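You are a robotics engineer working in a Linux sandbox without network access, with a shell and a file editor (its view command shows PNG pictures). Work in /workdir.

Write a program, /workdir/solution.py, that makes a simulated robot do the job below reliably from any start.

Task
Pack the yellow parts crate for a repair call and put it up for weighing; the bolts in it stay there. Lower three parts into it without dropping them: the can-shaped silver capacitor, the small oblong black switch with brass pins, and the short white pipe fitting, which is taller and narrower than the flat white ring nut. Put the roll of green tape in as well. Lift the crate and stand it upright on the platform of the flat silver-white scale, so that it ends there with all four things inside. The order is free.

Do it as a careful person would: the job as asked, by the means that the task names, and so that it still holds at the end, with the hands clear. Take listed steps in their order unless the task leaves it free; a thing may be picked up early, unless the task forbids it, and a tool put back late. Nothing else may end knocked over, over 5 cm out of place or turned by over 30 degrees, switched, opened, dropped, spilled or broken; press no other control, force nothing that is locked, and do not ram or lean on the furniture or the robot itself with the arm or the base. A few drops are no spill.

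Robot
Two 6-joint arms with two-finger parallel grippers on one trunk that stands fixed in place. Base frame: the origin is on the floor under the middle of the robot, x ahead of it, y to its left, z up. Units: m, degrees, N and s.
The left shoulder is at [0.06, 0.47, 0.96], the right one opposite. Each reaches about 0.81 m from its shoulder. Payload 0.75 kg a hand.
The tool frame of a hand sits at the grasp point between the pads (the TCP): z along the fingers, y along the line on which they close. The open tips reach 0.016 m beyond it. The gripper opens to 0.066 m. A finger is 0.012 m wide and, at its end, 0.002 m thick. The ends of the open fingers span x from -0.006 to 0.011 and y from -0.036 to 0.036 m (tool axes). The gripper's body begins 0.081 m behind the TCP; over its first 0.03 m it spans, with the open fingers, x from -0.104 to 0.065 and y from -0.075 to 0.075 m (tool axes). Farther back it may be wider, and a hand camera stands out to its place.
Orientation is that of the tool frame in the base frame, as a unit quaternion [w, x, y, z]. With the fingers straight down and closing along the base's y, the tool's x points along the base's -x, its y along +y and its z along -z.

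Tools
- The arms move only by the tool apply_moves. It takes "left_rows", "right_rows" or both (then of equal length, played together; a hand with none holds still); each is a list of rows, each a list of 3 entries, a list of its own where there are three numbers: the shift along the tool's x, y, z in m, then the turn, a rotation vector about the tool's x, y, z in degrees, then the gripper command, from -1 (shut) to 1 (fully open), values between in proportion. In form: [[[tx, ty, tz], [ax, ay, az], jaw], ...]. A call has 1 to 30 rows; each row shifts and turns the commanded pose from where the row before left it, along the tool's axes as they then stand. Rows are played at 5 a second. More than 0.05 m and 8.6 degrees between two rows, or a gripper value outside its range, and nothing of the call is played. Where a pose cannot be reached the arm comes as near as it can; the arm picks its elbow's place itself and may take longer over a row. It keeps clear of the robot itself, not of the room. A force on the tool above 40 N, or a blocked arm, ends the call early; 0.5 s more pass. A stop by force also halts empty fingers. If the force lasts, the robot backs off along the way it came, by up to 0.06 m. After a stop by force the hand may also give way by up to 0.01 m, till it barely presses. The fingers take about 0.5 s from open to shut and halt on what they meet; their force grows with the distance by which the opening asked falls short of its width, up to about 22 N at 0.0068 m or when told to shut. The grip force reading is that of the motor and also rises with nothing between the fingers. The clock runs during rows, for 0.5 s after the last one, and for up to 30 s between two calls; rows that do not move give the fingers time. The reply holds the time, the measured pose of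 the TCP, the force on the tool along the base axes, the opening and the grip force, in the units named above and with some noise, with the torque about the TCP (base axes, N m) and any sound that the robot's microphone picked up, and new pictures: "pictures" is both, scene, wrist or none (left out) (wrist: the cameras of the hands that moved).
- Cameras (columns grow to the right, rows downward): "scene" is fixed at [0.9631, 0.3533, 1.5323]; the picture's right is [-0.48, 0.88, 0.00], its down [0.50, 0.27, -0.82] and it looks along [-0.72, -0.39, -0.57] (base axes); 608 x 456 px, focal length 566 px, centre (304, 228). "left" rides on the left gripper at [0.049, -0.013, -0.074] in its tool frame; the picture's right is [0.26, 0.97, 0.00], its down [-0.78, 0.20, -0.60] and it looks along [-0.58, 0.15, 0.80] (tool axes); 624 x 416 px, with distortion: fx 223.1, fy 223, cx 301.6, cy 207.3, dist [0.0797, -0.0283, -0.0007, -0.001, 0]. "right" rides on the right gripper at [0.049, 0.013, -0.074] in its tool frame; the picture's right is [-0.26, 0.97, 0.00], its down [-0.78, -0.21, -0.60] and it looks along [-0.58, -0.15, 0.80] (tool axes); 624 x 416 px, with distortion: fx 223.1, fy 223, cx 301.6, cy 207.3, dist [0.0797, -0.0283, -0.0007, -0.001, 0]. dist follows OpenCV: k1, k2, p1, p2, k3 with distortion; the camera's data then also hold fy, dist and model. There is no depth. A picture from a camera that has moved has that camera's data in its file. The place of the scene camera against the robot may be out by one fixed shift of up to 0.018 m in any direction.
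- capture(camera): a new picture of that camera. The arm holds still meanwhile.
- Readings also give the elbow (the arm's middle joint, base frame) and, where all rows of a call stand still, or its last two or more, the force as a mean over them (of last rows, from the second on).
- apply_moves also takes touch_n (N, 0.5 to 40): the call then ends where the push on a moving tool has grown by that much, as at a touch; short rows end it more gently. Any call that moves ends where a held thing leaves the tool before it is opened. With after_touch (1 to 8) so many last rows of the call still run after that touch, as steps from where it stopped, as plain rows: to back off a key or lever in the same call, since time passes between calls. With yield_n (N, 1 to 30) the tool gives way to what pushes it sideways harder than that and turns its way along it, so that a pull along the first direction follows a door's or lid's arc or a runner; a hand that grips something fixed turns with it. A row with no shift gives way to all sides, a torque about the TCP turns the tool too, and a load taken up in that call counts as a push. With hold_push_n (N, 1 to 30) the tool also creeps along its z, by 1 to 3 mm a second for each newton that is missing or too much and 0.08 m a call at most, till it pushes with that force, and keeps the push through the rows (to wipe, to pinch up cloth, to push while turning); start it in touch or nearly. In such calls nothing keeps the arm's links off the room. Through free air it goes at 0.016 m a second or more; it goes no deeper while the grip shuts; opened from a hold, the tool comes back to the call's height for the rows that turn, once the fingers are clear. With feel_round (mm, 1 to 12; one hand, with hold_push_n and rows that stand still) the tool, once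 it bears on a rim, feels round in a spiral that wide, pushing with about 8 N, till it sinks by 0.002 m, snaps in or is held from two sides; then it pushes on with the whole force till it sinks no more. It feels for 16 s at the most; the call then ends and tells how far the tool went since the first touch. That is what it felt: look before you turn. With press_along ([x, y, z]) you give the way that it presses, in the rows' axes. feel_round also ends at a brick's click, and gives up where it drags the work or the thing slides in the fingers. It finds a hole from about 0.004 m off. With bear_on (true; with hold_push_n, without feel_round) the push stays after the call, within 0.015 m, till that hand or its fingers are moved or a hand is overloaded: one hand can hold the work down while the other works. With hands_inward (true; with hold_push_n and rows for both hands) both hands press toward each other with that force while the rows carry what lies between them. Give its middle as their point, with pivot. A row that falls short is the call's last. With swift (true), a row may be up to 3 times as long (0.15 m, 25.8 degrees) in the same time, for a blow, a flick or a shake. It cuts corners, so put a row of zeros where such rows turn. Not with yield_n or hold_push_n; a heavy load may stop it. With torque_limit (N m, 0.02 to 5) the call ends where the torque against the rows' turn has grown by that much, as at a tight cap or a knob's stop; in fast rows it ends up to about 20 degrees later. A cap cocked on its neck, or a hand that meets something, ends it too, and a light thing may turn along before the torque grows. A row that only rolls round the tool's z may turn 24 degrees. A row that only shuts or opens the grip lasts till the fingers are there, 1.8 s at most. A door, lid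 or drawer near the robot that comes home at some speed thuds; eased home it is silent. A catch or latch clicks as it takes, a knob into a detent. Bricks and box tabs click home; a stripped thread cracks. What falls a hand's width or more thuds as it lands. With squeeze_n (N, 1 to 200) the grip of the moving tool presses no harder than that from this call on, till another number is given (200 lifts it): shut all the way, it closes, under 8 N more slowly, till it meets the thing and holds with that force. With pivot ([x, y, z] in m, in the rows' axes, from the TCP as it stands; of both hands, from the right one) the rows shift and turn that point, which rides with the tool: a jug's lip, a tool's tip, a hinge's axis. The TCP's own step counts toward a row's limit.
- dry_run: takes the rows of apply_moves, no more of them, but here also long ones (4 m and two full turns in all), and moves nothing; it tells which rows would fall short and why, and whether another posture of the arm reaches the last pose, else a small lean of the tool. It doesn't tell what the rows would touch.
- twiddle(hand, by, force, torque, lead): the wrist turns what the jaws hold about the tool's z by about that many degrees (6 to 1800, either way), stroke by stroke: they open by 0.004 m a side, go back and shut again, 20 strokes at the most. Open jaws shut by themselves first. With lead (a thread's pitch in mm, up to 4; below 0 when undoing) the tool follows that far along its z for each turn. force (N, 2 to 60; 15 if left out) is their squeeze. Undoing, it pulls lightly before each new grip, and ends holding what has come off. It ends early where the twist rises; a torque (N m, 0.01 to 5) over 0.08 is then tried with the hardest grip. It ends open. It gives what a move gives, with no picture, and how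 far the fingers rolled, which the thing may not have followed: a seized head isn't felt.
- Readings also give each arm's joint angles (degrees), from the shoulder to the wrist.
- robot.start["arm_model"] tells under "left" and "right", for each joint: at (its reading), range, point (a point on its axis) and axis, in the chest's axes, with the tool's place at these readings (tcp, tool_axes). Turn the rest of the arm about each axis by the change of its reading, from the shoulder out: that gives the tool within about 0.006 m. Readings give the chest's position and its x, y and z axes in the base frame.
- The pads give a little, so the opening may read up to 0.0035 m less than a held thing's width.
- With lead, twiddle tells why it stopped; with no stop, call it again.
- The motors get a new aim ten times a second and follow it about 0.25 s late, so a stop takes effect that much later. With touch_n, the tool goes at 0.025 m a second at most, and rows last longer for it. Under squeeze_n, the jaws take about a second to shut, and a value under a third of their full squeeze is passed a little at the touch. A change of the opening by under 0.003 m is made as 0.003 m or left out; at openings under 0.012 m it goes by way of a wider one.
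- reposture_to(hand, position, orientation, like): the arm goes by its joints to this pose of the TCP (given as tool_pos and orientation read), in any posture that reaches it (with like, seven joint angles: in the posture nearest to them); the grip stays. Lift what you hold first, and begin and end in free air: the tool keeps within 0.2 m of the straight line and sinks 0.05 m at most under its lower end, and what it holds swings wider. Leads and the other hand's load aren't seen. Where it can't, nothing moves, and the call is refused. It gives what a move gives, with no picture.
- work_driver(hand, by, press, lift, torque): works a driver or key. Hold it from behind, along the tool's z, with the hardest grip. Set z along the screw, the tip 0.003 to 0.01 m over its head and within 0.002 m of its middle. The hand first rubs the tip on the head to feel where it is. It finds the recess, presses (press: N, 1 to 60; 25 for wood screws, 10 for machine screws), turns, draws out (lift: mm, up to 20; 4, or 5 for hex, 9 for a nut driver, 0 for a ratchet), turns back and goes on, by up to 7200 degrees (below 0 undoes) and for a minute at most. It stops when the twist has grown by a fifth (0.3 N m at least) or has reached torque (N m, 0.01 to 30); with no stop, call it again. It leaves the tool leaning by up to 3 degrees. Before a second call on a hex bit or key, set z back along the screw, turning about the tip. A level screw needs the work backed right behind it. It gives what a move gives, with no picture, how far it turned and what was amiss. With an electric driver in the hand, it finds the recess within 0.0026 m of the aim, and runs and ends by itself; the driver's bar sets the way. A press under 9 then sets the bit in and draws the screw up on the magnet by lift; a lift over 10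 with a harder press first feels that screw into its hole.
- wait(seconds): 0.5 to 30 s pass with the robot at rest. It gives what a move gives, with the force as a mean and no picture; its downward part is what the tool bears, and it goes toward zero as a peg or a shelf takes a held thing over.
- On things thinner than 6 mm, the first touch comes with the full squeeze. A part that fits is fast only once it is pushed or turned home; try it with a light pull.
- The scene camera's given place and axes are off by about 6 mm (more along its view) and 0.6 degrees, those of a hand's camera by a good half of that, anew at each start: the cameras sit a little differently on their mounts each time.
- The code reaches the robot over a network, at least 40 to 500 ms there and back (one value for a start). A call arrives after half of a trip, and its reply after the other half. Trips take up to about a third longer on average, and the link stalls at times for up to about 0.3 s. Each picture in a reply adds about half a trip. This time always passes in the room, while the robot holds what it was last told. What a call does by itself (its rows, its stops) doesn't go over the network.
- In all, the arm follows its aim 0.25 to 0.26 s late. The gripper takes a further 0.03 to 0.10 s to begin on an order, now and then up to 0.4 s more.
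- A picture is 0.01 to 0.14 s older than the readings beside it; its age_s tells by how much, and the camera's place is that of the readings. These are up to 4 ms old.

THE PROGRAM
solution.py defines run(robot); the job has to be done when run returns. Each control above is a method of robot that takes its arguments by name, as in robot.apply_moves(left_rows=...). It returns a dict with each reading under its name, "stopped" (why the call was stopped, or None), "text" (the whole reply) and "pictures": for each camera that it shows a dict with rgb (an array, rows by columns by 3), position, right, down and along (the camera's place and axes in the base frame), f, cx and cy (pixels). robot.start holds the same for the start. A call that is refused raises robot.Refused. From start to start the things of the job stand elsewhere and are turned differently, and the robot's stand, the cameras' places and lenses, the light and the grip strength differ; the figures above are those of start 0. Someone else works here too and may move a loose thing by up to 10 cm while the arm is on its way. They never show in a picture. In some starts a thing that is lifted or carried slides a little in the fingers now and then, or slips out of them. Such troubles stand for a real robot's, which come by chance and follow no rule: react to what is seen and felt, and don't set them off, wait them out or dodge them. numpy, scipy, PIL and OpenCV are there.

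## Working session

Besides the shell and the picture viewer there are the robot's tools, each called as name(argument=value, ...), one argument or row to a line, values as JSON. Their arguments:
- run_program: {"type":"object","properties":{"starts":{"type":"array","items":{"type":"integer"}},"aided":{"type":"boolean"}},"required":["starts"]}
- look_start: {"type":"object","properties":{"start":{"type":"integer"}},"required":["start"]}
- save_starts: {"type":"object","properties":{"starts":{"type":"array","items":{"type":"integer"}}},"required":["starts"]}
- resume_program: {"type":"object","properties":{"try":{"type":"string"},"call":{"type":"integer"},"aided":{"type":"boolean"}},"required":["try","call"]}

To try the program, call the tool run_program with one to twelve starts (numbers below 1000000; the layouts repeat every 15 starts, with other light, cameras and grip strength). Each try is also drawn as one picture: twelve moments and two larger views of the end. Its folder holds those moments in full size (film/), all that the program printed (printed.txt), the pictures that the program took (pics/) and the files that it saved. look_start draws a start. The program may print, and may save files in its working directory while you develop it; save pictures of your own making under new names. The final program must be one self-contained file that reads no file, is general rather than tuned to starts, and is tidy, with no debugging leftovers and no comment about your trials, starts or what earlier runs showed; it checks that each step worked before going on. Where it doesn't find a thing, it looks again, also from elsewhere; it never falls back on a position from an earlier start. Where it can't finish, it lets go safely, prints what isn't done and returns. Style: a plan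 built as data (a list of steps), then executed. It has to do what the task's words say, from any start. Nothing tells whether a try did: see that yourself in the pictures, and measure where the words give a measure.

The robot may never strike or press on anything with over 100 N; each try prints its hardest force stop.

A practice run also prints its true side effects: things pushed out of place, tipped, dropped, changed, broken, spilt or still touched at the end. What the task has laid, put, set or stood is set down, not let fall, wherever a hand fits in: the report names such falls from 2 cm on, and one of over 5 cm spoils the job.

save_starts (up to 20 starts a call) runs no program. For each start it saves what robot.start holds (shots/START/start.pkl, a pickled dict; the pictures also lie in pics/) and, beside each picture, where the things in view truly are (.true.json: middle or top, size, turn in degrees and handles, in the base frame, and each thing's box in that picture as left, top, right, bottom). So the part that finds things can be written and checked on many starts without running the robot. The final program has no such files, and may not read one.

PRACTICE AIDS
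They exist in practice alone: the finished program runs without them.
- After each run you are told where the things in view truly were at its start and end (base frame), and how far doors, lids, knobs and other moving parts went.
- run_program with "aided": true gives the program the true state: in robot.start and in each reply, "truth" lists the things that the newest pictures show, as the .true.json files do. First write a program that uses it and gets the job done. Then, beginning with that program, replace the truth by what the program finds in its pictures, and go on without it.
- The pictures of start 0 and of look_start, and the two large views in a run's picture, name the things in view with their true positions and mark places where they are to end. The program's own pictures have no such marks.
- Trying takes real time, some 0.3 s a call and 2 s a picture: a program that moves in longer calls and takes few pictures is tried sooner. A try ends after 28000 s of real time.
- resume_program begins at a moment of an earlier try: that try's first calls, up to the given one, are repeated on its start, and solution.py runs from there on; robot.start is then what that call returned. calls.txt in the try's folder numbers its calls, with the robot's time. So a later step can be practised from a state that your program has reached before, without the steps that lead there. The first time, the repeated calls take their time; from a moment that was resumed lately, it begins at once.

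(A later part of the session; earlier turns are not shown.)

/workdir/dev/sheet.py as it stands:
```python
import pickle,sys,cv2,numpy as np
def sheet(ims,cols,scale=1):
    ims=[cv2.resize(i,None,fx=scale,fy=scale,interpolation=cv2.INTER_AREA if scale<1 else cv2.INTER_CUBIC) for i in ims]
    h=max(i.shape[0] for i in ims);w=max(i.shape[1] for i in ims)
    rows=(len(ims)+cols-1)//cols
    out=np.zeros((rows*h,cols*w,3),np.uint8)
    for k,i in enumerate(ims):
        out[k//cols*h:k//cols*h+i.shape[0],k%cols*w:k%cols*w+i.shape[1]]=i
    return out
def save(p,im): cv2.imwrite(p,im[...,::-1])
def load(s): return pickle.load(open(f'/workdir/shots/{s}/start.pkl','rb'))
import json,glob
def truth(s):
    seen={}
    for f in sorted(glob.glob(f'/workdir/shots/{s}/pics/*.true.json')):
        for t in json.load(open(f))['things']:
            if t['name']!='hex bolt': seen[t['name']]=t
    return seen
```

run_program(
  starts=[0],
  aided=true,
)

```text
start 0: the program ran to its end; ended at 75 s after 43 calls; force stops 0; side effects: none; picture: runs/003_start0/film.png
truly, at the start (base frame, m): run capacitor middle [0.375, 0.168, 0.909], turned -57.0 degrees; parts bin middle [0.37, 0.0, 0.922], turned 0.0 degrees; pressure switch middle [0.427, 0.279, 0.873], turned -99.0 degrees; union tailpiece middle [0.411, -0.318, 0.881], turned 115.0 degrees; insulating tape middle [0.413, -0.18, 0.869], turned -8.0 degrees; kitchen scale pan top [0.55, 0.018, 0.878], turned 0.0 degrees; hex bolt middle [0.34, 0.063, 0.869], turned 13.0 degrees; hex bolt middle [0.343, -0.066, 0.869], turned -18.0 degrees; hex bolt middle [0.341, 0.023, 0.869], turned -10.0 degrees; hex bolt middle [0.395, 0.065, 0.869], turned 24.0 degrees; hex bolt middle [0.346, -0.026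, 0.869], turned 2.0 degrees; hex bolt middle [0.401, -0.072, 0.869], turned -4.0 degrees; hex bolt middle [0.392, -0.023, 0.869], turned 2.0 degrees; kitchen scale middle [0.55, 0.0, 0.869], turned 0.0 degrees
truly, at the end (base frame, m): run capacitor middle [0.375, 0.168, 0.909], turned -57.0 degrees; parts bin middle [0.37, 0.0, 0.922], turned 0.0 degrees; pressure switch middle [0.427, 0.279, 0.873], turned -99.0 degrees; union tailpiece middle [0.411, -0.318, 0.881], turned 115.0 degrees; insulating tape middle [0.413, -0.18, 0.869], turned -8.0 degrees; kitchen scale pan top [0.55, 0.018, 0.878], turned 0.0 degrees; hex bolt middle [0.343, -0.066, 0.869], turned -18.0 degrees; hex bolt middle [0.401, -0.072, 0.869], turned -4.0 degrees; hex bolt middle [0.34, 0.063, 0.869], turned 13.0 degrees; hex bolt middle [0.395, 0.065, 0.869], turned 24.0 degrees; hex bolt middle [0.346, -0.026, 0.869], turned 2.0 degrees; hex bolt middle [0.341, 0.023, 0.869], turned -10.0 degrees; hex bolt middle [0.392, -0.023, 0.869], turned 2.0 degrees; hex bolt middle [0.397, 0.016, 0.869], turned -5.0 degrees; long nut driver middle [0.548, 0.487, 0.871], turned -90.0 degrees; kitchen scale tare button middle [0.605, -0.086, 0.879], slid to -0.0 (shut 0.0, open 0.002)
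truly, parts that move: kitchen scale tare button slides from 0 (shut) to 2 (open) mm: -0 at the start, -0 to -0 on the way, -0 at the end
 0.2] F [-1.0, -0.2, -2.6] gap 0.066 
(np.float64(0.426), array([ 32.6,  -8.4, 102. ,  -5.5,  78. ,  33.4]))
x right t 54.0 pos [ 0.3564 -0.3038  1.0539] err [-3.6 -3.8  3.9] rot [ 0.4  0.2 -0.1] F [-7.1, -4.8, -2.9] gap 0.066 
view right t 54.9 pos [ 0.3608 -0.2993  1.0486] err [ 0.8  0.7 -1.4] rot [-0.1 -0.4  0.1] F [-5.8, -6.3, -0.8] gap 0.066 
[32.8, -8.2, 0.0, 102.1, -5.8, 77.5, 33.5]
(np.float64(0.435), array([23.2,  6.2, 99.6,  0. , 74.1, 23.2]))
x right t 56.3 pos [ 0.4089 -0.3165  0.9681] err [-1.1  3.5 -1.9] rot [-0.5  0.3  0.2] F [-12.0, -4.9, -2.0] gap 0.066 
view right t 57.2 pos [ 0.4118 -0.3195  0.9675] err [ 1.8  0.5 -2.5] rot [-0.3  0.3 -0.2] F [-7.9, -2.7, -2.7] gap 0.066 
[23.2, 7.0, 0.0, 99.1, -0.1, 74.3, 23.5]
(np.float64(0.504), array([40.6, 10.8, 78.6, -6.5, 83. , 40.9]))
x right t 58.8 pos [ 0.4099 -0.2042  1.0552] err [-0.1 -4.2  5.2] rot [ 0.7 -0.2  0.1] F [-11.6, -10.1, -7.2] gap 0.066 
view right t 59.7 pos [ 0.4102 -0.2003  1.05  ] err [ 0.2 -0.3  0. ] rot [-0.1 -0.2 -0.1] F [-7.5, -7.9, -2.4] gap 0.066 
[40.6, 10.9, 0.0, 78.5, -6.7, 83.0, 41.1]
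(np.float64(0.501), array([ 43.6,  10.6,  79.9,  18.7,  72.6, -49.4]))
x right t 63.5 pos [ 0.3609 -0.0996  1.0592] err [ 0.9  0.4 -0.8] rot [-0.2 -0.1 -0.1] F [-10.8, -11.9, -5.9] gap 0.066 
view right t 64.4 pos [ 0.3606 -0.0991  1.059 ] err [ 0.6  0.9 -1. ] rot [-0.4 -0.1 -0. ] F [-8.8, -8.9, -4.7] gap 0.066 
[43.8, 11.0, 0.0, 79.4, 18.3, 72.8, -49.1]
(np.float64(0.527), array([ 58.9,  18.1,  70.3, -12. ,  72.7,  58.8]))
x right t 67.7 pos [ 0.3585 -0.0504  1.0498] err [-1.5 -0.4 -0.2] rot [0.3 0.2 0.2] F [-8.7, -16.2, -7.3] gap 0.066 
view right t 68.6 pos [ 0.359  -0.0489  1.0504] err [-1.   1.1  0.4] rot [ 0.3 -0.   0.2] F [-10.3, -16.8, -6.8] gap 0.066 
[58.9, 18.1, 0.0, 70.3, -11.8, 72.5, 58.7]
(np.float64(0.466), array([37.7,  6.4, 90.8,  5.6, 48.1, -9.7]))
x right t 70.8 pos [ 0.4514 -0.1454  1.0377] err [  1.4   4.6 -12.3] rot [-1.3  1.1 -0.2] F [14.3, 11.6, 3.1] gap 0.066 
view right t 71.7 pos [ 0.4505 -0.15    1.0489] err [ 0.5  0.  -1.1] rot [-0.2  0.2 -0. ] F [12.8, 12.3, 2.7] gap 0.066 
[37.7, 6.7, 0.0, 90.5, 5.5, 48.4, -9.7]
(np.float64(0.449), array([ 35.3, -12.1,  95.6,   0. ,  96.5,  35.3]))
x right t 74.4 pos [ 0.3026 -0.3028  1.1017] err [ 2.6 -2.8  1.7] rot [ 1.  -0.9  0.7] F [10.5, 8.4, 5.5] gap 0.066 
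view right t 75.3 pos [ 0.2981 -0.3027  1.1017] err [-1.9 -2.7  1.7] rot [ 0.2 -0.3 -0.8] F [3.4, 1.4, -0.6] gap 0.066 
[35.1, -12.7, 0.0, 95.9, 0.1, 96.5, 35.9]
```

```bash
cd /workdir/dev; python3 -c "
from sheet import *
L=pickle.load(open('../runs/003_start0/log.pkl','rb'))
ims=[r['pictures']['scene']['rgb'] for t,r in L if r['pictures'] and 'scene' in r['pictures']]
g=lambda i:(255*(i/255.)**0.6).astype(np.uint8)
save('a.png',sheet([g(i[0:300,360:608]) for i in ims[:5]],3,2.2))
ims=[p['rgb'] for t,r in L for c,p in r['pictures'].items() if c!='scene']
save('b.png',sheet([ims[k] for k in (0,1,2,3,4,5,8,10,11)],3))
"; grep left ../runs/003_start0/printed.txt | cut -c1-130 | head -30
```

```text
x left t 3.9 pos [0.3994 0.294  1.0922] err [-0.6 -6.  -7.8] rot [ 0.   1.5 -0.2] F [9.6, -10.6, 5.0] gap 0.066 
side0 left t 4.8 pos [0.4013 0.3011 1.0985] err [ 1.3  1.1 -1.5] rot [ 0.  -0.3  0.1] F [10.8, -11.7, 4.9] gap 0.066 
x left t 8.2 pos [0.3997 0.3038 1.1021] err [-0.3  3.8  2.1] rot [ 0.2 -0.2  0.1] F [0.8, 1.0, -7.1] gap 0.066 
side-90 left t 9.1 pos [0.3997 0.303  1.1029] err [-0.3  3.   2.9] rot [-0.1 -0.4  0.2] F [-3.6, 3.8, -6.2] gap 0.066 
x left t 12.4 pos [0.399  0.2999 1.1052] err [-1.  -0.1  5.2] rot [-0.7 -0.5  0.2] F [-3.0, 2.9, -2.7] gap 0.066 
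side0 left t 13.3 pos [0.3989 0.2996 1.1037] err [-1.1 -0.4  3.7] rot [-0.5 -0.4 -0.3] F [0.8, 0.2, 6.1] gap 0.066 
x left t 16.7 pos [0.4002 0.2995 1.0988] err [ 0.2 -0.5 -1.2] rot [-0.   0.1  0.1] F [-1.7, 0.9, 1.7] gap 0.066 
side90 left t 17.6 pos [0.3999 0.3001 1.0988] err [-0.1  0.1 -1.2] rot [ 0.4  0.3 -0.1] F [-6.6, 7.5, -5.5] gap 0.066 
x left t 20.4 pos [0.4004 0.2992 1.0988] err [ 0.4 -0.8 -1.2] rot [-0.1 -0.   0. ] F [0.2, 1.5, 0.7] gap 0.066 
side160 left t 21.2 pos [0.4004 0.2992 1.0989] err [ 0.4 -0.8 -1.1] rot [ 0.1  0.  -0.2] F [1.7, 0.8, -1.1] gap 0.066 
x left t 24.2 pos [0.4    0.3    1.0991] err [ 0.   0.  -0.9] rot [ 0.7  0.4 -0.6] F [-1.1, -0.3, -1.7] gap 0.066 
side90 left t 25.1 pos [0.4001 0.3001 1.0991] err [ 0.1  0.1 -0.9] rot [0.1 0.2 0.2] F [-0.8, -0.7, -2.0] gap 0.066 
x left t 28.5 pos [0.4013 0.3    1.0994] err [ 1.3  0.  -0.6] rot [-0.3 -0.1  0.2] F [4.6, -1.5, 0.9] gap 0.066 
side0 left t 29.5 pos [0.4009 0.2991 1.0996] err [ 0.9 -0.9 -0.4] rot [-0.2 -0.2  0.1] F [7.9, -4.6, 1.8] gap 0.066 
x left t 31.1 pos [0.3574 0.2045 1.0854] err [-2.6  4.5  5.4] rot [-0.  -0.8  0.6] F [-8.7, 10.1, -7.5] gap 0.066 
view left t 31.9 pos [0.3577 0.1995 1.0801] err [-2.3 -0.5  0.1] rot [-0.1  0.2 -0.4] F [-9.2, 10.0, -5.9] gap 0.066 
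x left t 35.3 pos [0.36   0.0987 1.0597] err [ 0.  -1.3 -0.3] rot [ 0.3 -0.2  0. ] F [-10.0, 7.5, -4.9] gap 0.066 
view left t 36.2 pos [0.3606 0.0985 1.0606] err [ 0.6 -1.5  0.6] rot [-0.2  0.1 -0.4] F [-6.1, 3.4, -1.0] gap 0.066 
x left t 39.6 pos [0.3616 0.0526 1.0493] err [ 1.6  2.6 -0.7] rot [ 0.1 -0.   0. ] F [-8.5, 15.3, -7.0] gap 0.066 
view left t 40.5 pos [0.3611 0.05   1.0503] err [1.1 0.  0.3] rot [-0.  -0.1  0.1] F [-8.5, 16.1, -7.0] gap 0.066 
x left t 42.3 pos [0.4022 0.2231 0.9885] err [  2.2  -6.9 -11.5] rot [ 0.6  0.8 -0.1] F [13.8, -9.9, 0.2] gap 0.066 
view left t 43.1 pos [0.4004 0.2317 0.9987] err [ 0.4  1.7 -1.3] rot [ 0.1  0.5 -0.1] F [12.7, -10.4, 1.0] gap 0.066 
x left t 44.3 pos [0.4182 0.2908 0.9622] err [-1.8  0.8  2.2] rot [-0.3  0.5  0.2] F [14.6, -7.5, -0.5] gap 0.066 
view left t 45.2 pos [0.4195 0.2914 0.9613] err [-0.5  1.4  1.3] rot [-0.5 -0.1  0.2] F [8.5, -3.8, 0.0] gap 0.066 
x left t 47.8 pos [0.4473 0.1524 1.0409] err [-2.7  2.4 -9.1] rot [1.5 0.4 0.3] F [2.4, -0.3, -6.6] gap 0.066 
view left t 48.7 pos [0.4492 0.1469 1.0506] err [-0.8 -3.1  0.6] rot [-0.2 -0.  -0.5] F [0.5, -1.1, -7.2] gap 0.066 
x left t 51.4 pos [0.3015 0.2978 1.1038] err [ 1.5 -2.2  3.8] rot [-1.  -1.7 -0.3] F [10.3, -8.2, 5.0] gap 0.066 
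view left t 52.3 pos [0.2967 0.3023 1.1034] err [-3.3  2.3  3.4] rot [-0.5  0.1  0.2] F [-1.0, -0.2, -2.6] gap 0.066 
```

View /workdir/dev/a.png

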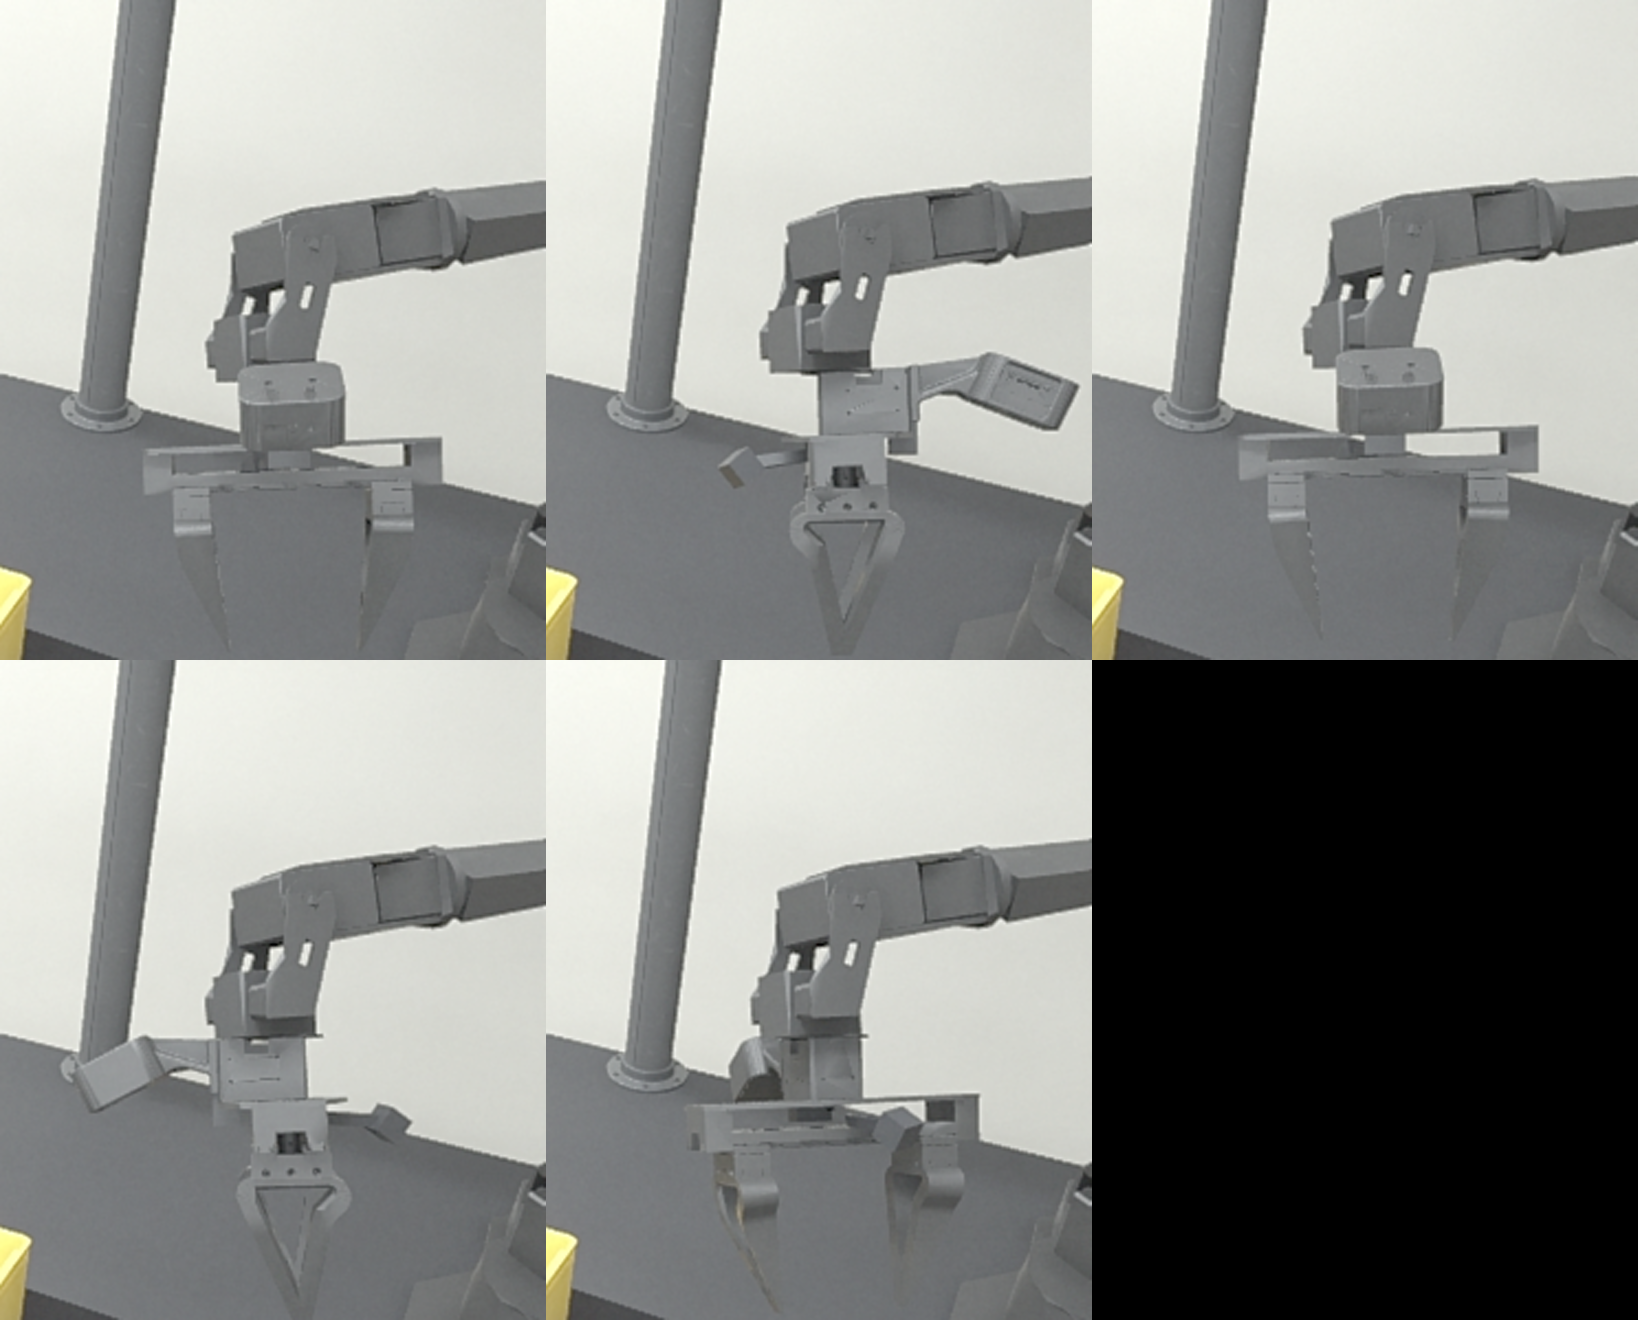

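View /workdir/dev/b.png

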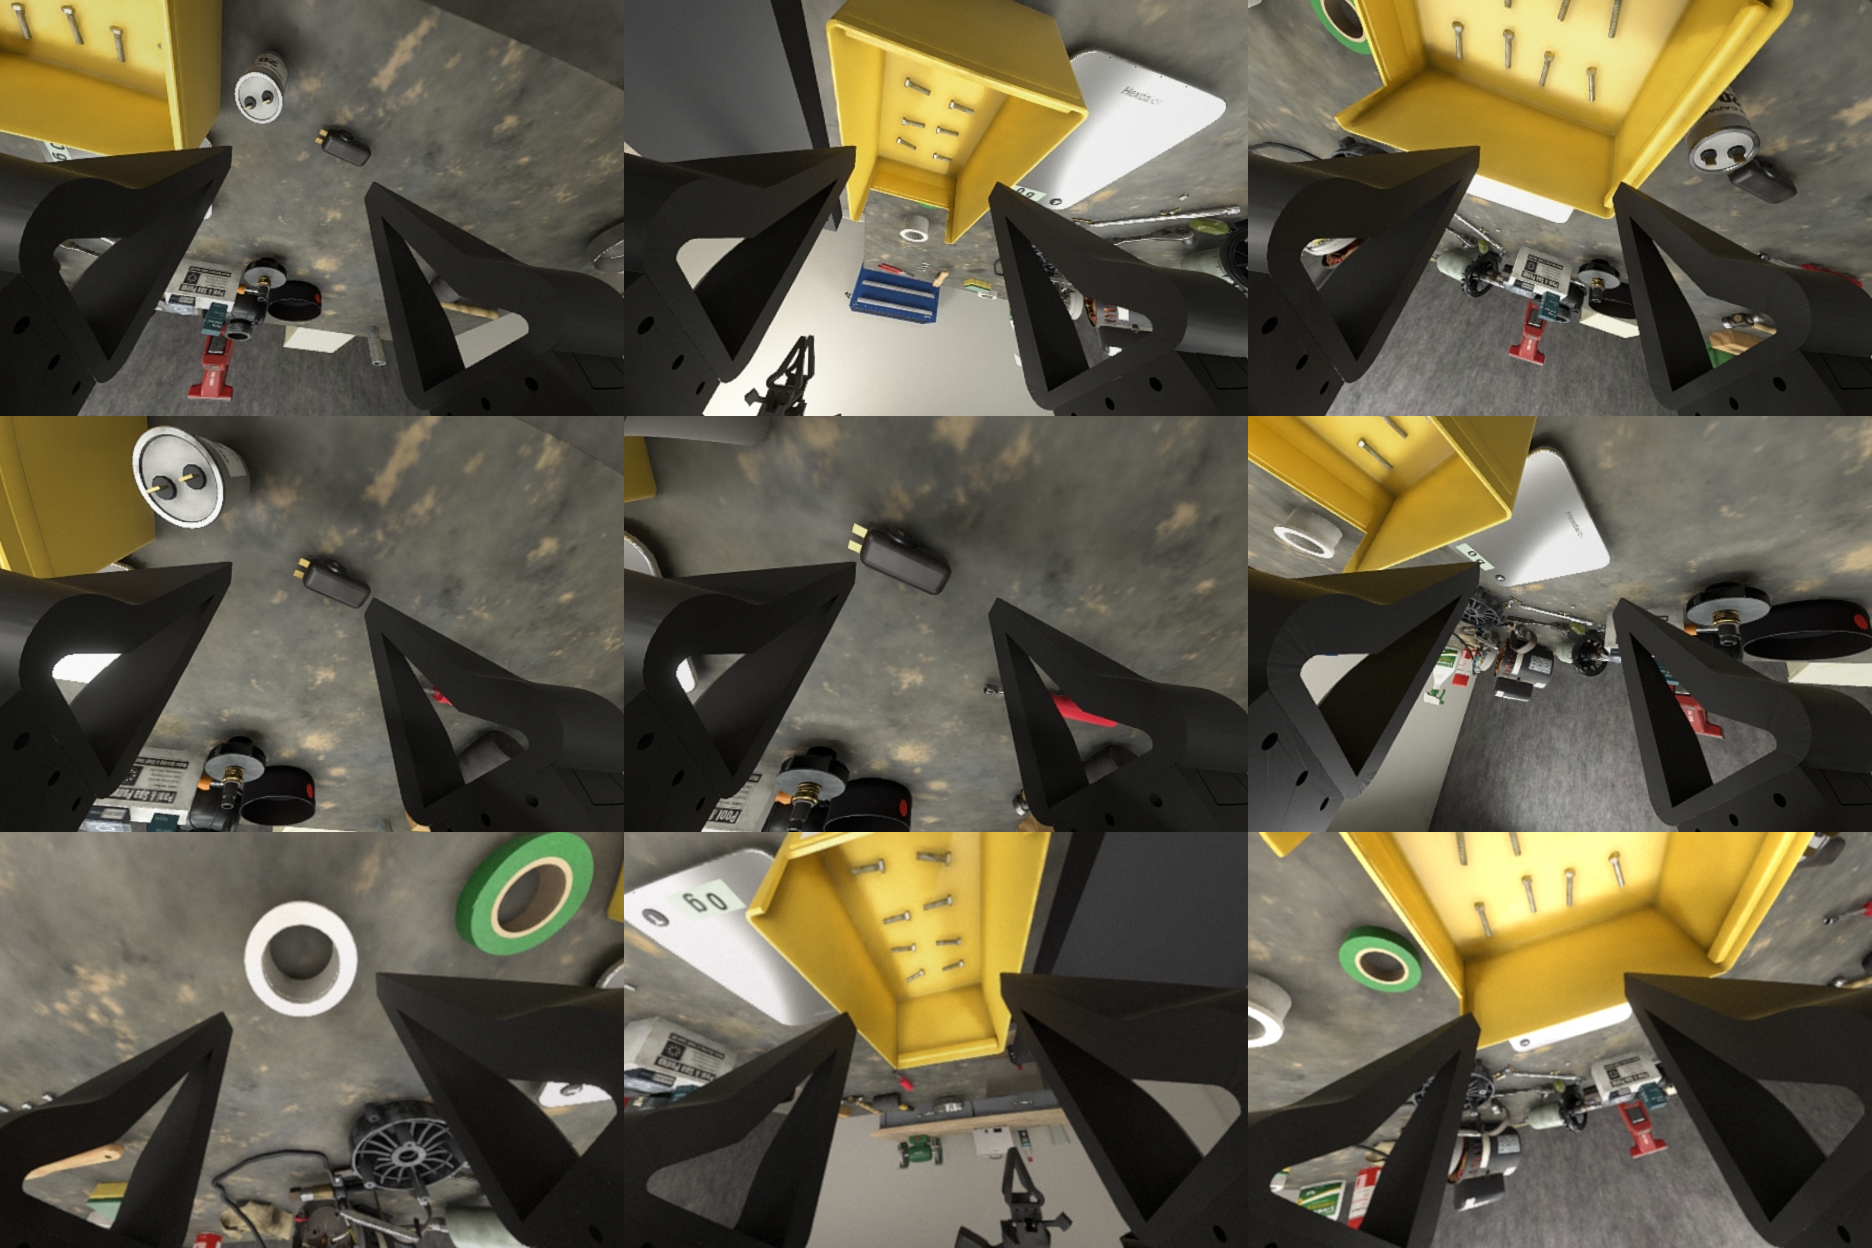

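```bash
cd /workdir/dev; cat >> sheet.py <<'E'
def box(s,name,cam='scene'):
    for t in json.load(open(f'/workdir/shots/{s}/pics/000_{cam}.true.json'))['things']:
        if t['name']==name and 'box' in t: return t['box']
def crop(im,b,size):
    cx,cy=(b[0]+b[2])//2,(b[1]+b[3])//2; p=np.pad(im,((size,size),(size,size),(0,0)))
    return p[cy+size-size//2:cy+size+size//2,cx+size-size//2:cx+size+size//2]
E
python3 -c "
from sheet import *
ims=[crop(load(s)['pictures']['scene']['rgb'],box(s,'parts bin'),200) for s in (7,9,14,16,17,10)]
save('a.png',sheet(ims,3,3.0))
"
```

```text
(no output)
```

View /workdir/dev/a.png

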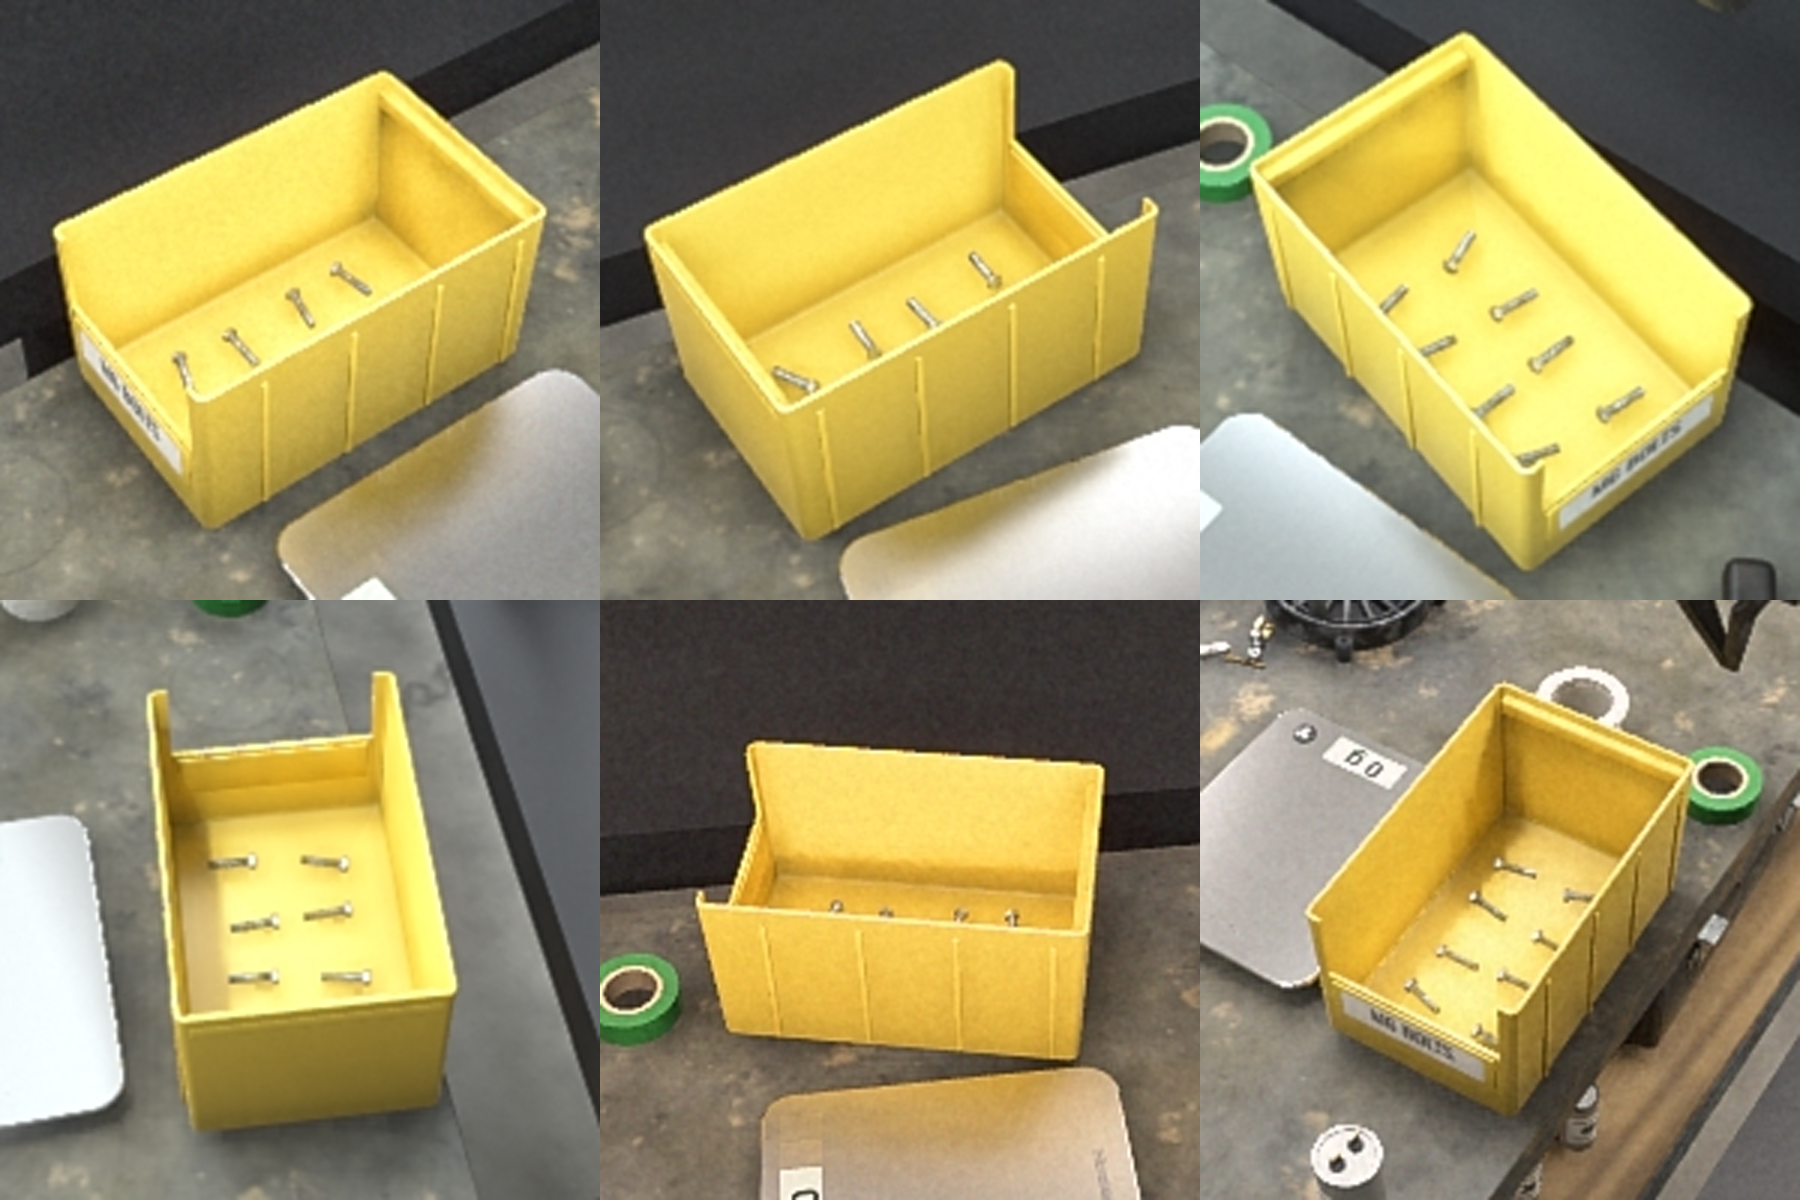

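save_starts(
  starts=[20,21,22,23,24,25,26,27,28,29,30,31,32,33,34,35,36,37,38,39],
)

```text
shots/20: start.pkl, pics/000_scene.true.json, pics/000_right.true.json, pics/000_left.true.json
shots/21: start.pkl, pics/000_scene.true.json, pics/000_right.true.json, pics/000_left.true.json
shots/22: start.pkl, pics/000_scene.true.json, pics/000_right.true.json, pics/000_left.true.json
shots/23: start.pkl, pics/000_scene.true.json, pics/000_right.true.json, pics/000_left.true.json
shots/24: start.pkl, pics/000_scene.true.json, pics/000_right.true.json, pics/000_left.true.json
shots/25: start.pkl, pics/000_scene.true.json, pics/000_right.true.json, pics/000_left.true.json
shots/26: start.pkl, pics/000_scene.true.json, pics/000_right.true.json, pics/000_left.true.json
shots/27: start.pkl, pics/000_scene.true.json, pics/000_right.true.json, pics/000_left.true.json
shots/28: start.pkl, pics/000_scene.true.json, pics/000_right.true.json, pics/000_left.true.json
shots/29: start.pkl, pics/000_scene.true.json, pics/000_right.true.json, pics/000_left.true.json
shots/30: start.pkl, pics/000_scene.true.json, pics/000_right.true.json, pics/000_left.true.json
shots/31: start.pkl, pics/000_scene.true.json, pics/000_right.true.json, pics/000_left.true.json
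shots/32: start.pkl, pics/000_scene.true.json, pics/000_right.true.json, pics/000_left.true.json
shots/33: start.pkl, pics/000_scene.true.json, pics/000_right.true.json, pics/000_left.true.json
shots/34: start.pkl, pics/000_scene.true.json, pics/000_right.true.json, pics/000_left.true.json
shots/35: start.pkl, pics/000_scene.true.json, pics/000_right.true.json, pics/000_left.true.json
shots/36: start.pkl, pics/000_scene.true.json, pics/000_right.true.json, pics/000_left.true.json
shots/37: start.pkl, pics/000_scene.true.json, pics/000_right.true.json, pics/000_left.true.json
shots/38: start.pkl, pics/000_scene.true.json, pics/000_right.true.json, pics/000_left.true.json
shots/39: start.pkl, pics/000_scene.true.json, pics/000_right.true.json, pics/000_left.true.json
```

save_starts(
  starts=[40,41,42,43,44,45,46,47,48,49,50,51,52,53,54,55,56,57,58,59],
)

```text
shots/40: start.pkl, pics/000_scene.true.json, pics/000_right.true.json, pics/000_left.true.json
shots/41: start.pkl, pics/000_scene.true.json, pics/000_right.true.json, pics/000_left.true.json
shots/42: start.pkl, pics/000_scene.true.json, pics/000_right.true.json, pics/000_left.true.json
shots/43: start.pkl, pics/000_scene.true.json, pics/000_right.true.json, pics/000_left.true.json
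shots/44: start.pkl, pics/000_scene.true.json, pics/000_right.true.json, pics/000_left.true.json
shots/45: start.pkl, pics/000_scene.true.json, pics/000_right.true.json, pics/000_left.true.json
shots/46: start.pkl, pics/000_scene.true.json, pics/000_right.true.json, pics/000_left.true.json
shots/47: start.pkl, pics/000_scene.true.json, pics/000_right.true.json, pics/000_left.true.json
shots/48: start.pkl, pics/000_scene.true.json, pics/000_right.true.json, pics/000_left.true.json
shots/49: start.pkl, pics/000_scene.true.json, pics/000_right.true.json, pics/000_left.true.json
shots/50: start.pkl, pics/000_scene.true.json, pics/000_right.true.json, pics/000_left.true.json
shots/51: start.pkl, pics/000_scene.true.json, pics/000_right.true.json, pics/000_left.true.json
shots/52: start.pkl, pics/000_scene.true.json, pics/000_right.true.json, pics/000_left.true.json
shots/53: start.pkl, pics/000_scene.true.json, pics/000_right.true.json, pics/000_left.true.json
shots/54: start.pkl, pics/000_scene.true.json, pics/000_right.true.json, pics/000_left.true.json
shots/55: start.pkl, pics/000_scene.true.json, pics/000_right.true.json, pics/000_left.true.json
shots/56: start.pkl, pics/000_scene.true.json, pics/000_right.true.json, pics/000_left.true.json
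shots/57: start.pkl, pics/000_scene.true.json, pics/000_right.true.json, pics/000_left.true.json
shots/58: start.pkl, pics/000_scene.true.json, pics/000_right.true.json, pics/000_left.true.json
shots/59: start.pkl, pics/000_scene.true.json, pics/000_right.true.json, pics/000_left.true.json
```

```bash
cd /workdir/dev; python3 -c "
from sheet import *
ims=[]
for n in ('run capacitor','pressure switch'):
  for s in range(0,60):
    b=box(s,n)
    if n=='pressure switch' and s>=24: break
    i=crop(load(s)['pictures']['scene']['rgb'],b,76).copy() if b else np.zeros((76,76,3),np.uint8)
    cv2.putText(i,str(s),(1,9),0,0.3,(255,255,0),1); ims.append(i)
save('a.png',sheet(ims,12,2.0))
"
```

```text
(no output)
```

View /workdir/dev/a.png

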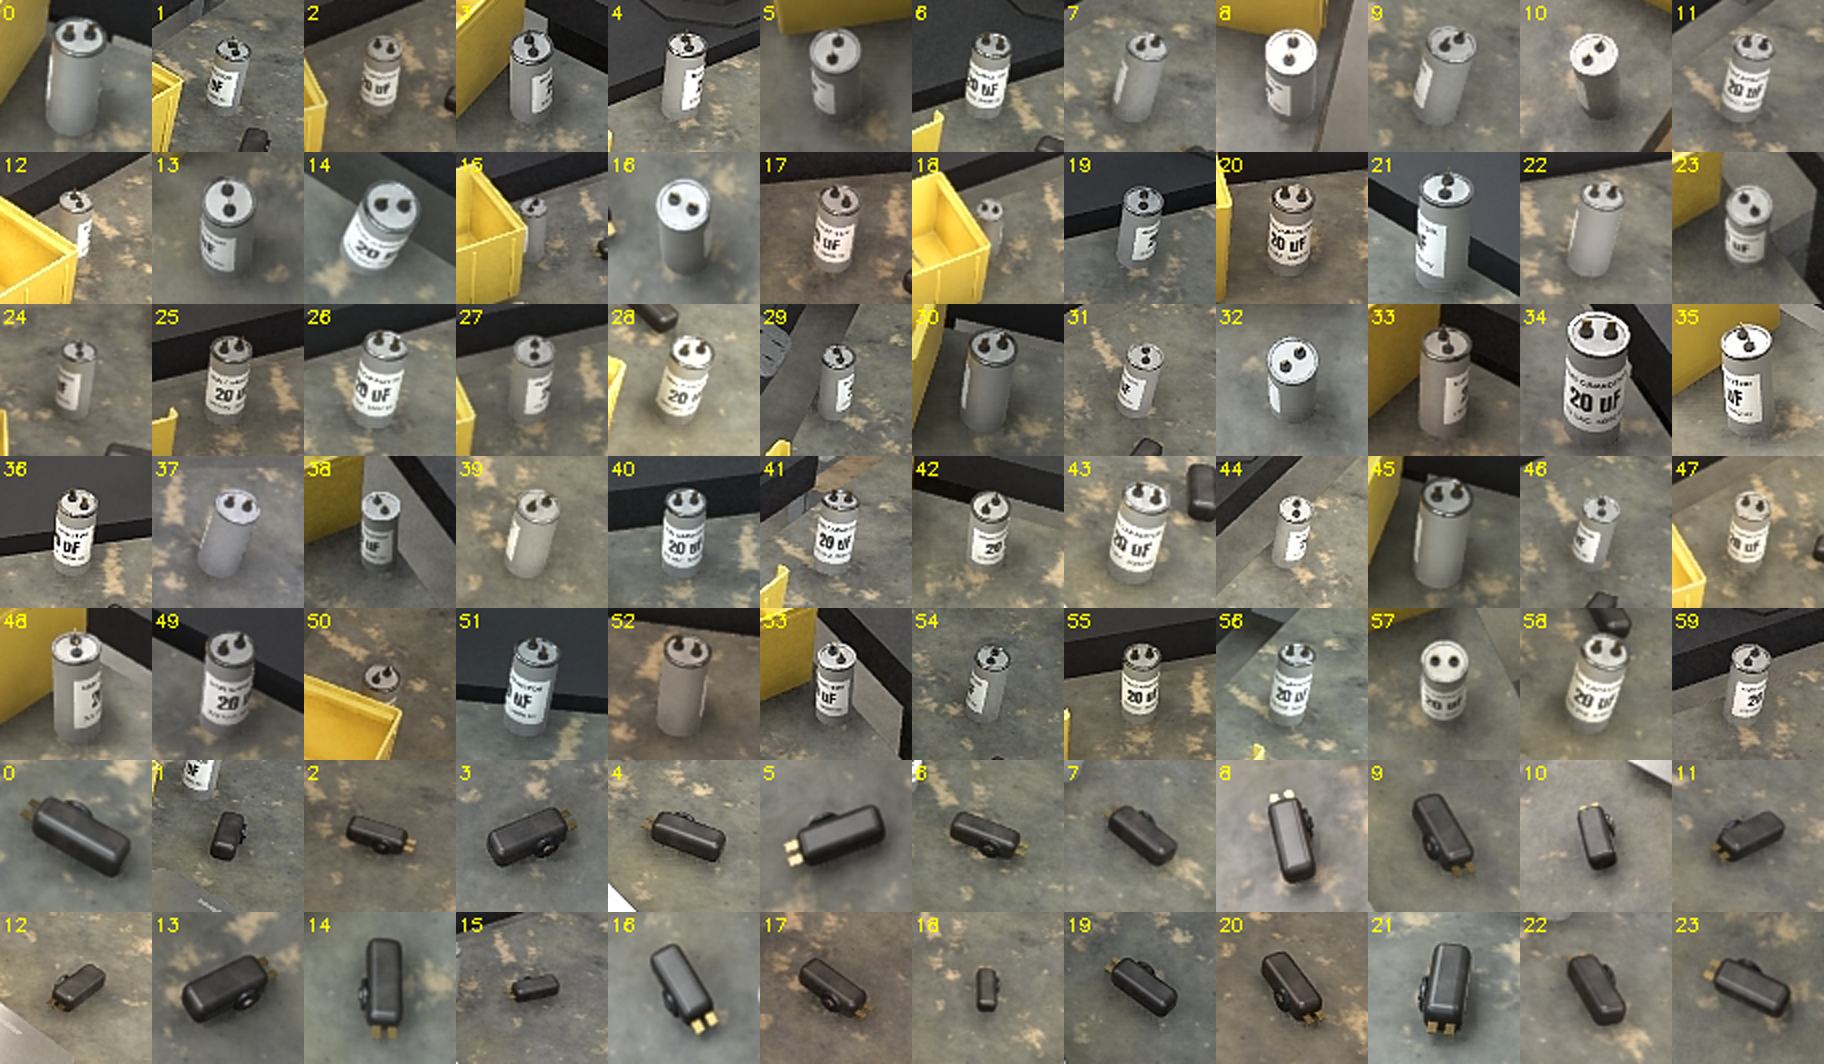

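```bash
cd /workdir; mkdir -p src; cat > src/00_head.py <<'E'
"""Pack the yellow parts crate and stand it on the scale.

Things are found by matching their known shapes in the pictures.  Every grasp and every set-down is
aimed with the hand's own camera, because the joint readings are some degrees off.  Lengths are in
metres, angles in degrees, and a pose is a 4 x 4 matrix.
"""
from dataclasses import dataclass, field

import cv2
import numpy as np
from scipy.spatial import ConvexHull
from scipy.spatial.transform import Rotation

BENCH_Z = 0.86


# ---------------------------------------------------------------------------------------------
# Geometry
# ---------------------------------------------------------------------------------------------

def frame(position=(0, 0, 0), rotation=np.eye(3)):
    pose = np.eye(4)
    pose[:3, :3], pose[:3, 3] = rotation, position
    return pose


def spin(x=0.0, y=0.0, z=0.0):
    """The rotation matrix of a rotation vector in degrees."""
    return Rotation.from_rotvec([x, y, z], degrees=True).as_matrix()


def turn_of(rotation):
    return Rotation.from_matrix(rotation[:3, :3]).as_rotvec(degrees=True)


def inverse(pose):
    return frame(-pose[:3, :3].T @ pose[:3, 3], pose[:3, :3].T)


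def carry(pose, points):
    return np.asarray(points) @ pose[:3, :3].T + pose[:3, 3]


def shifted(pose, by):
    return frame(pose[:3, 3] + by, pose[:3, :3])


def nudged(pose, change):
    """The pose moved by change[:3] and turned about its own origin by change[3:], in outer axes."""
    return frame(pose[:3, 3] + change[:3], spin(*change[3:]) @ pose[:3, :3])


def difference(pose, reference):
    """The change that nudges the reference onto the pose."""
    return np.r_[pose[:3, 3] - reference[:3, 3], turn_of(pose[:3, :3] @ reference[:3, :3].T)]


def between(start, end, share):
    return nudged(start, share * difference(end, start))


def standing(x, y, yaw=0.0, z=BENCH_Z):
    return frame((x, y, z), spin(z=yaw))


def yaw_of(pose):
    return float(np.degrees(np.arctan2(pose[1, 0], pose[0, 0])))


def wrapped(angle, period=360.0):
    return (angle + period / 2) % period - period / 2


def unit(vectors):
    return vectors / (np.linalg.norm(vectors, axis=-1, keepdims=True) + 1e-12)


def circle(radius, z, count=32, centre=(0, 0)):
    angle = np.linspace(0, 2 * np.pi, count, endpoint=False)
    return np.c_[centre[0] + radius * np.cos(angle), centre[1] + radius * np.sin(angle), np.full(count, z)]


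def rounded(half_x, half_y, radius, z, per_corner=4):
    """The outline of a level rectangle with round corners."""
    points = []
    for k, (sx, sy) in enumerate(((1, 1), (-1, 1), (-1, -1), (1, -1))):
        for angle in np.radians(90 * k + np.linspace(0, 90, per_corner)):
            points.append((sx * (half_x - radius) + radius * np.cos(angle),
                           sy * (half_y - radius) + radius * np.sin(angle), z))
    return np.array(points)


class Solid:
    """The convex hull of some points, with samples along its edges."""

    def __init__(self, *points, spacing=0.003):
        hull = ConvexHull(np.vstack(points))
        self.corners = hull.points[hull.vertices]
        self.planes = np.unique(hull.equations.round(6), axis=0)
        samples = []
        for face, (corners, neighbours) in enumerate(zip(hull.simplices, hull.neighbors)):
            for k, other in enumerate(neighbours):
                one, two = hull.equations[face, :3], hull.equations[other, :3]
                if other > face and one @ two < 0.9999:
                    a, b = hull.points[np.delete(corners, k)]
                    count = int(np.ceil(np.linalg.norm(b - a) / spacing))
                    samples += [(a + (b - a) * (i + 0.5) / count, unit(b - a), one, two) for i in range(count)]
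        self.points, self.tangents, self.faces_a, self.faces_b = np.array(samples).transpose(1, 0, 2)

    def outline(self, eye):
        """The edge samples on the outline seen from the eye, and the outward direction at each."""
        sight = self.points - eye
        seen = np.sum(self.faces_a * sight, 1) * np.sum(self.faces_b * sight, 1) < 0
        outward = unit(np.cross(self.tangents[seen], sight[seen]))
        outward *= np.sign(np.sum(outward * (self.faces_a + self.faces_b)[seen], 1))[:, None]
        return self.points[seen], outward

    def crossing(self, eye, rays):
        """Where each ray from the eye enters the solid, in ray lengths; infinite if it misses."""
        slope = rays @ self.planes[:, :3].T
        slope[np.abs(slope) < 1e-12] = 1e-12
        at = -(self.planes[:, :3] @ eye + self.planes[:, 3]) / slope
        enter = np.where(slope < 0, at, 0).max(1)
        leave = np.where(slope > 0, at, np.inf).min(1)
        return np.where(enter < leave, enter, np.inf)


def outline_of(solids, eye):
    """The outline of several solids together: points and outward directions."""
    points, outward = map(np.vstack, zip(*(solid.outline(eye) for solid in solids)))
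    free = np.ones(len(points), bool)
    for solid in solids:
        free &= np.isinf(solid.crossing(eye, points + 0.0005 * outward - eye))
    return points[free], outward[free]
E
cat > dev/t1.py <<'E'
import sys; sys.path.insert(0,'/workdir/dev')
from sheet import *
exec(open('/workdir/src/00_head.py').read())
outs=[]
for c in ('left','right'):
    ims=[]
    for s in range(60):
        st=load(s); p=st['pictures'][c]
        if s<8 :
            T=frame(st[c+'_tool_pos'],Rotation.from_quat(np.roll(st[c+'_orientation'],-1)).as_matrix())
            C=frame(p['position'],np.c_[p['right'],p['down'],p['along']])
            M=inverse(T)@C
            print(c,s,p['f'],p['fy'],p['cx'],p['cy'],p['dist'],p['rgb'].shape,M[:3,3].round(4),M[:3,2].round(3),M[:3,0].round(3))
E
python3 dev/t1.py
```

```text
left 0 223.1 223.0 301.6 207.3 [ 0.0797 -0.0283 -0.0007 -0.001   0.    ] (416, 624, 3) [ 0.0477 -0.0133 -0.0734] [-0.579  0.154  0.801] [ 0.256  0.967 -0.001]
left 1 223.1 223.0 301.6 207.3 [ 0.0797 -0.0283 -0.0007 -0.001   0.    ] (416, 624, 3) [ 0.0494 -0.0122 -0.0731] [-0.577  0.152  0.803] [ 0.254  0.967 -0.   ]
left 2 223.1 223.0 301.6 207.3 [ 0.0797 -0.0283 -0.0007 -0.001   0.    ] (416, 624, 3) [ 0.0482 -0.0141 -0.0735] [-0.576  0.154  0.803] [ 0.257  0.966 -0.   ]
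left 3 223.1 223.0 301.6 207.3 [ 0.0797 -0.0283 -0.0007 -0.001   0.    ] (416, 624, 3) [ 0.048  -0.0128 -0.0735] [-0.578  0.155  0.801] [ 0.257  0.966 -0.001]
left 4 223.1 223.0 301.6 207.3 [ 0.0797 -0.0283 -0.0007 -0.001   0.    ] (416, 624, 3) [ 0.0483 -0.0118 -0.0731] [-0.577  0.152  0.802] [0.255 0.967 0.   ]
left 5 223.1 223.0 301.6 207.3 [ 0.0797 -0.0283 -0.0007 -0.001   0.    ] (416, 624, 3) [ 0.0488 -0.0136 -0.0739] [-0.575  0.155  0.803] [ 0.258  0.966 -0.002]
left 6 223.1 223.0 301.6 207.3 [ 0.0797 -0.0283 -0.0007 -0.001   0.    ] (416, 624, 3) [ 0.0494 -0.0129 -0.0734] [-0.579  0.153  0.801] [ 0.256  0.967 -0.   ]
left 7 223.1 223.0 301.6 207.3 [ 0.0797 -0.0283 -0.0007 -0.001   0.    ] (416, 624, 3) [ 0.0477 -0.013  -0.0739] [-0.576  0.153  0.803] [ 0.256  0.967 -0.   ]
right 0 223.1 223.0 301.6 207.3 [ 0.0797 -0.0283 -0.0007 -0.001   0.    ] (416, 624, 3) [ 0.0491  0.0126 -0.0741] [-0.578 -0.152  0.802] [-0.256  0.967 -0.001]
right 1 223.1 223.0 301.6 207.3 [ 0.0797 -0.0283 -0.0007 -0.001   0.    ] (416, 624, 3) [ 0.048   0.013  -0.0742] [-0.577 -0.154  0.802] [-0.257  0.966  0.   ]
right 2 223.1 223.0 301.6 207.3 [ 0.0797 -0.0283 -0.0007 -0.001   0.    ] (416, 624, 3) [ 0.0496  0.013  -0.0744] [-0.577 -0.154  0.802] [-0.257  0.967  0.001]
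right 3 223.1 223.0 301.6 207.3 [ 0.0797 -0.0283 -0.0007 -0.001   0.    ] (416, 624, 3) [ 0.0488  0.0123 -0.0744] [-0.578 -0.152  0.802] [-0.255  0.967 -0.001]
right 4 223.1 223.0 301.6 207.3 [ 0.0797 -0.0283 -0.0007 -0.001   0.    ] (416, 624, 3) [ 0.0481  0.0122 -0.0743] [-0.577 -0.153  0.802] [-0.257  0.967  0.   ]
right 5 223.1 223.0 301.6 207.3 [ 0.0797 -0.0283 -0.0007 -0.001   0.    ] (416, 624, 3) [ 0.0487  0.0134 -0.0739] [-0.577 -0.151  0.803] [-0.254  0.967 -0.001]
right 6 223.1 223.0 301.6 207.3 [ 0.0797 -0.0283 -0.0007 -0.001   0.    ] (416, 624, 3) [ 0.0482  0.0133 -0.0742] [-0.577 -0.154  0.802] [-0.257  0.967  0.   ]
right 7 223.1 223.0 301.6 207.3 [ 0.0797 -0.0283 -0.0007 -0.001   0.    ] (416, 624, 3) [ 0.0488  0.0122 -0.0744] [-0.576 -0.152  0.803] [-0.257  0.967 -0.001]
```

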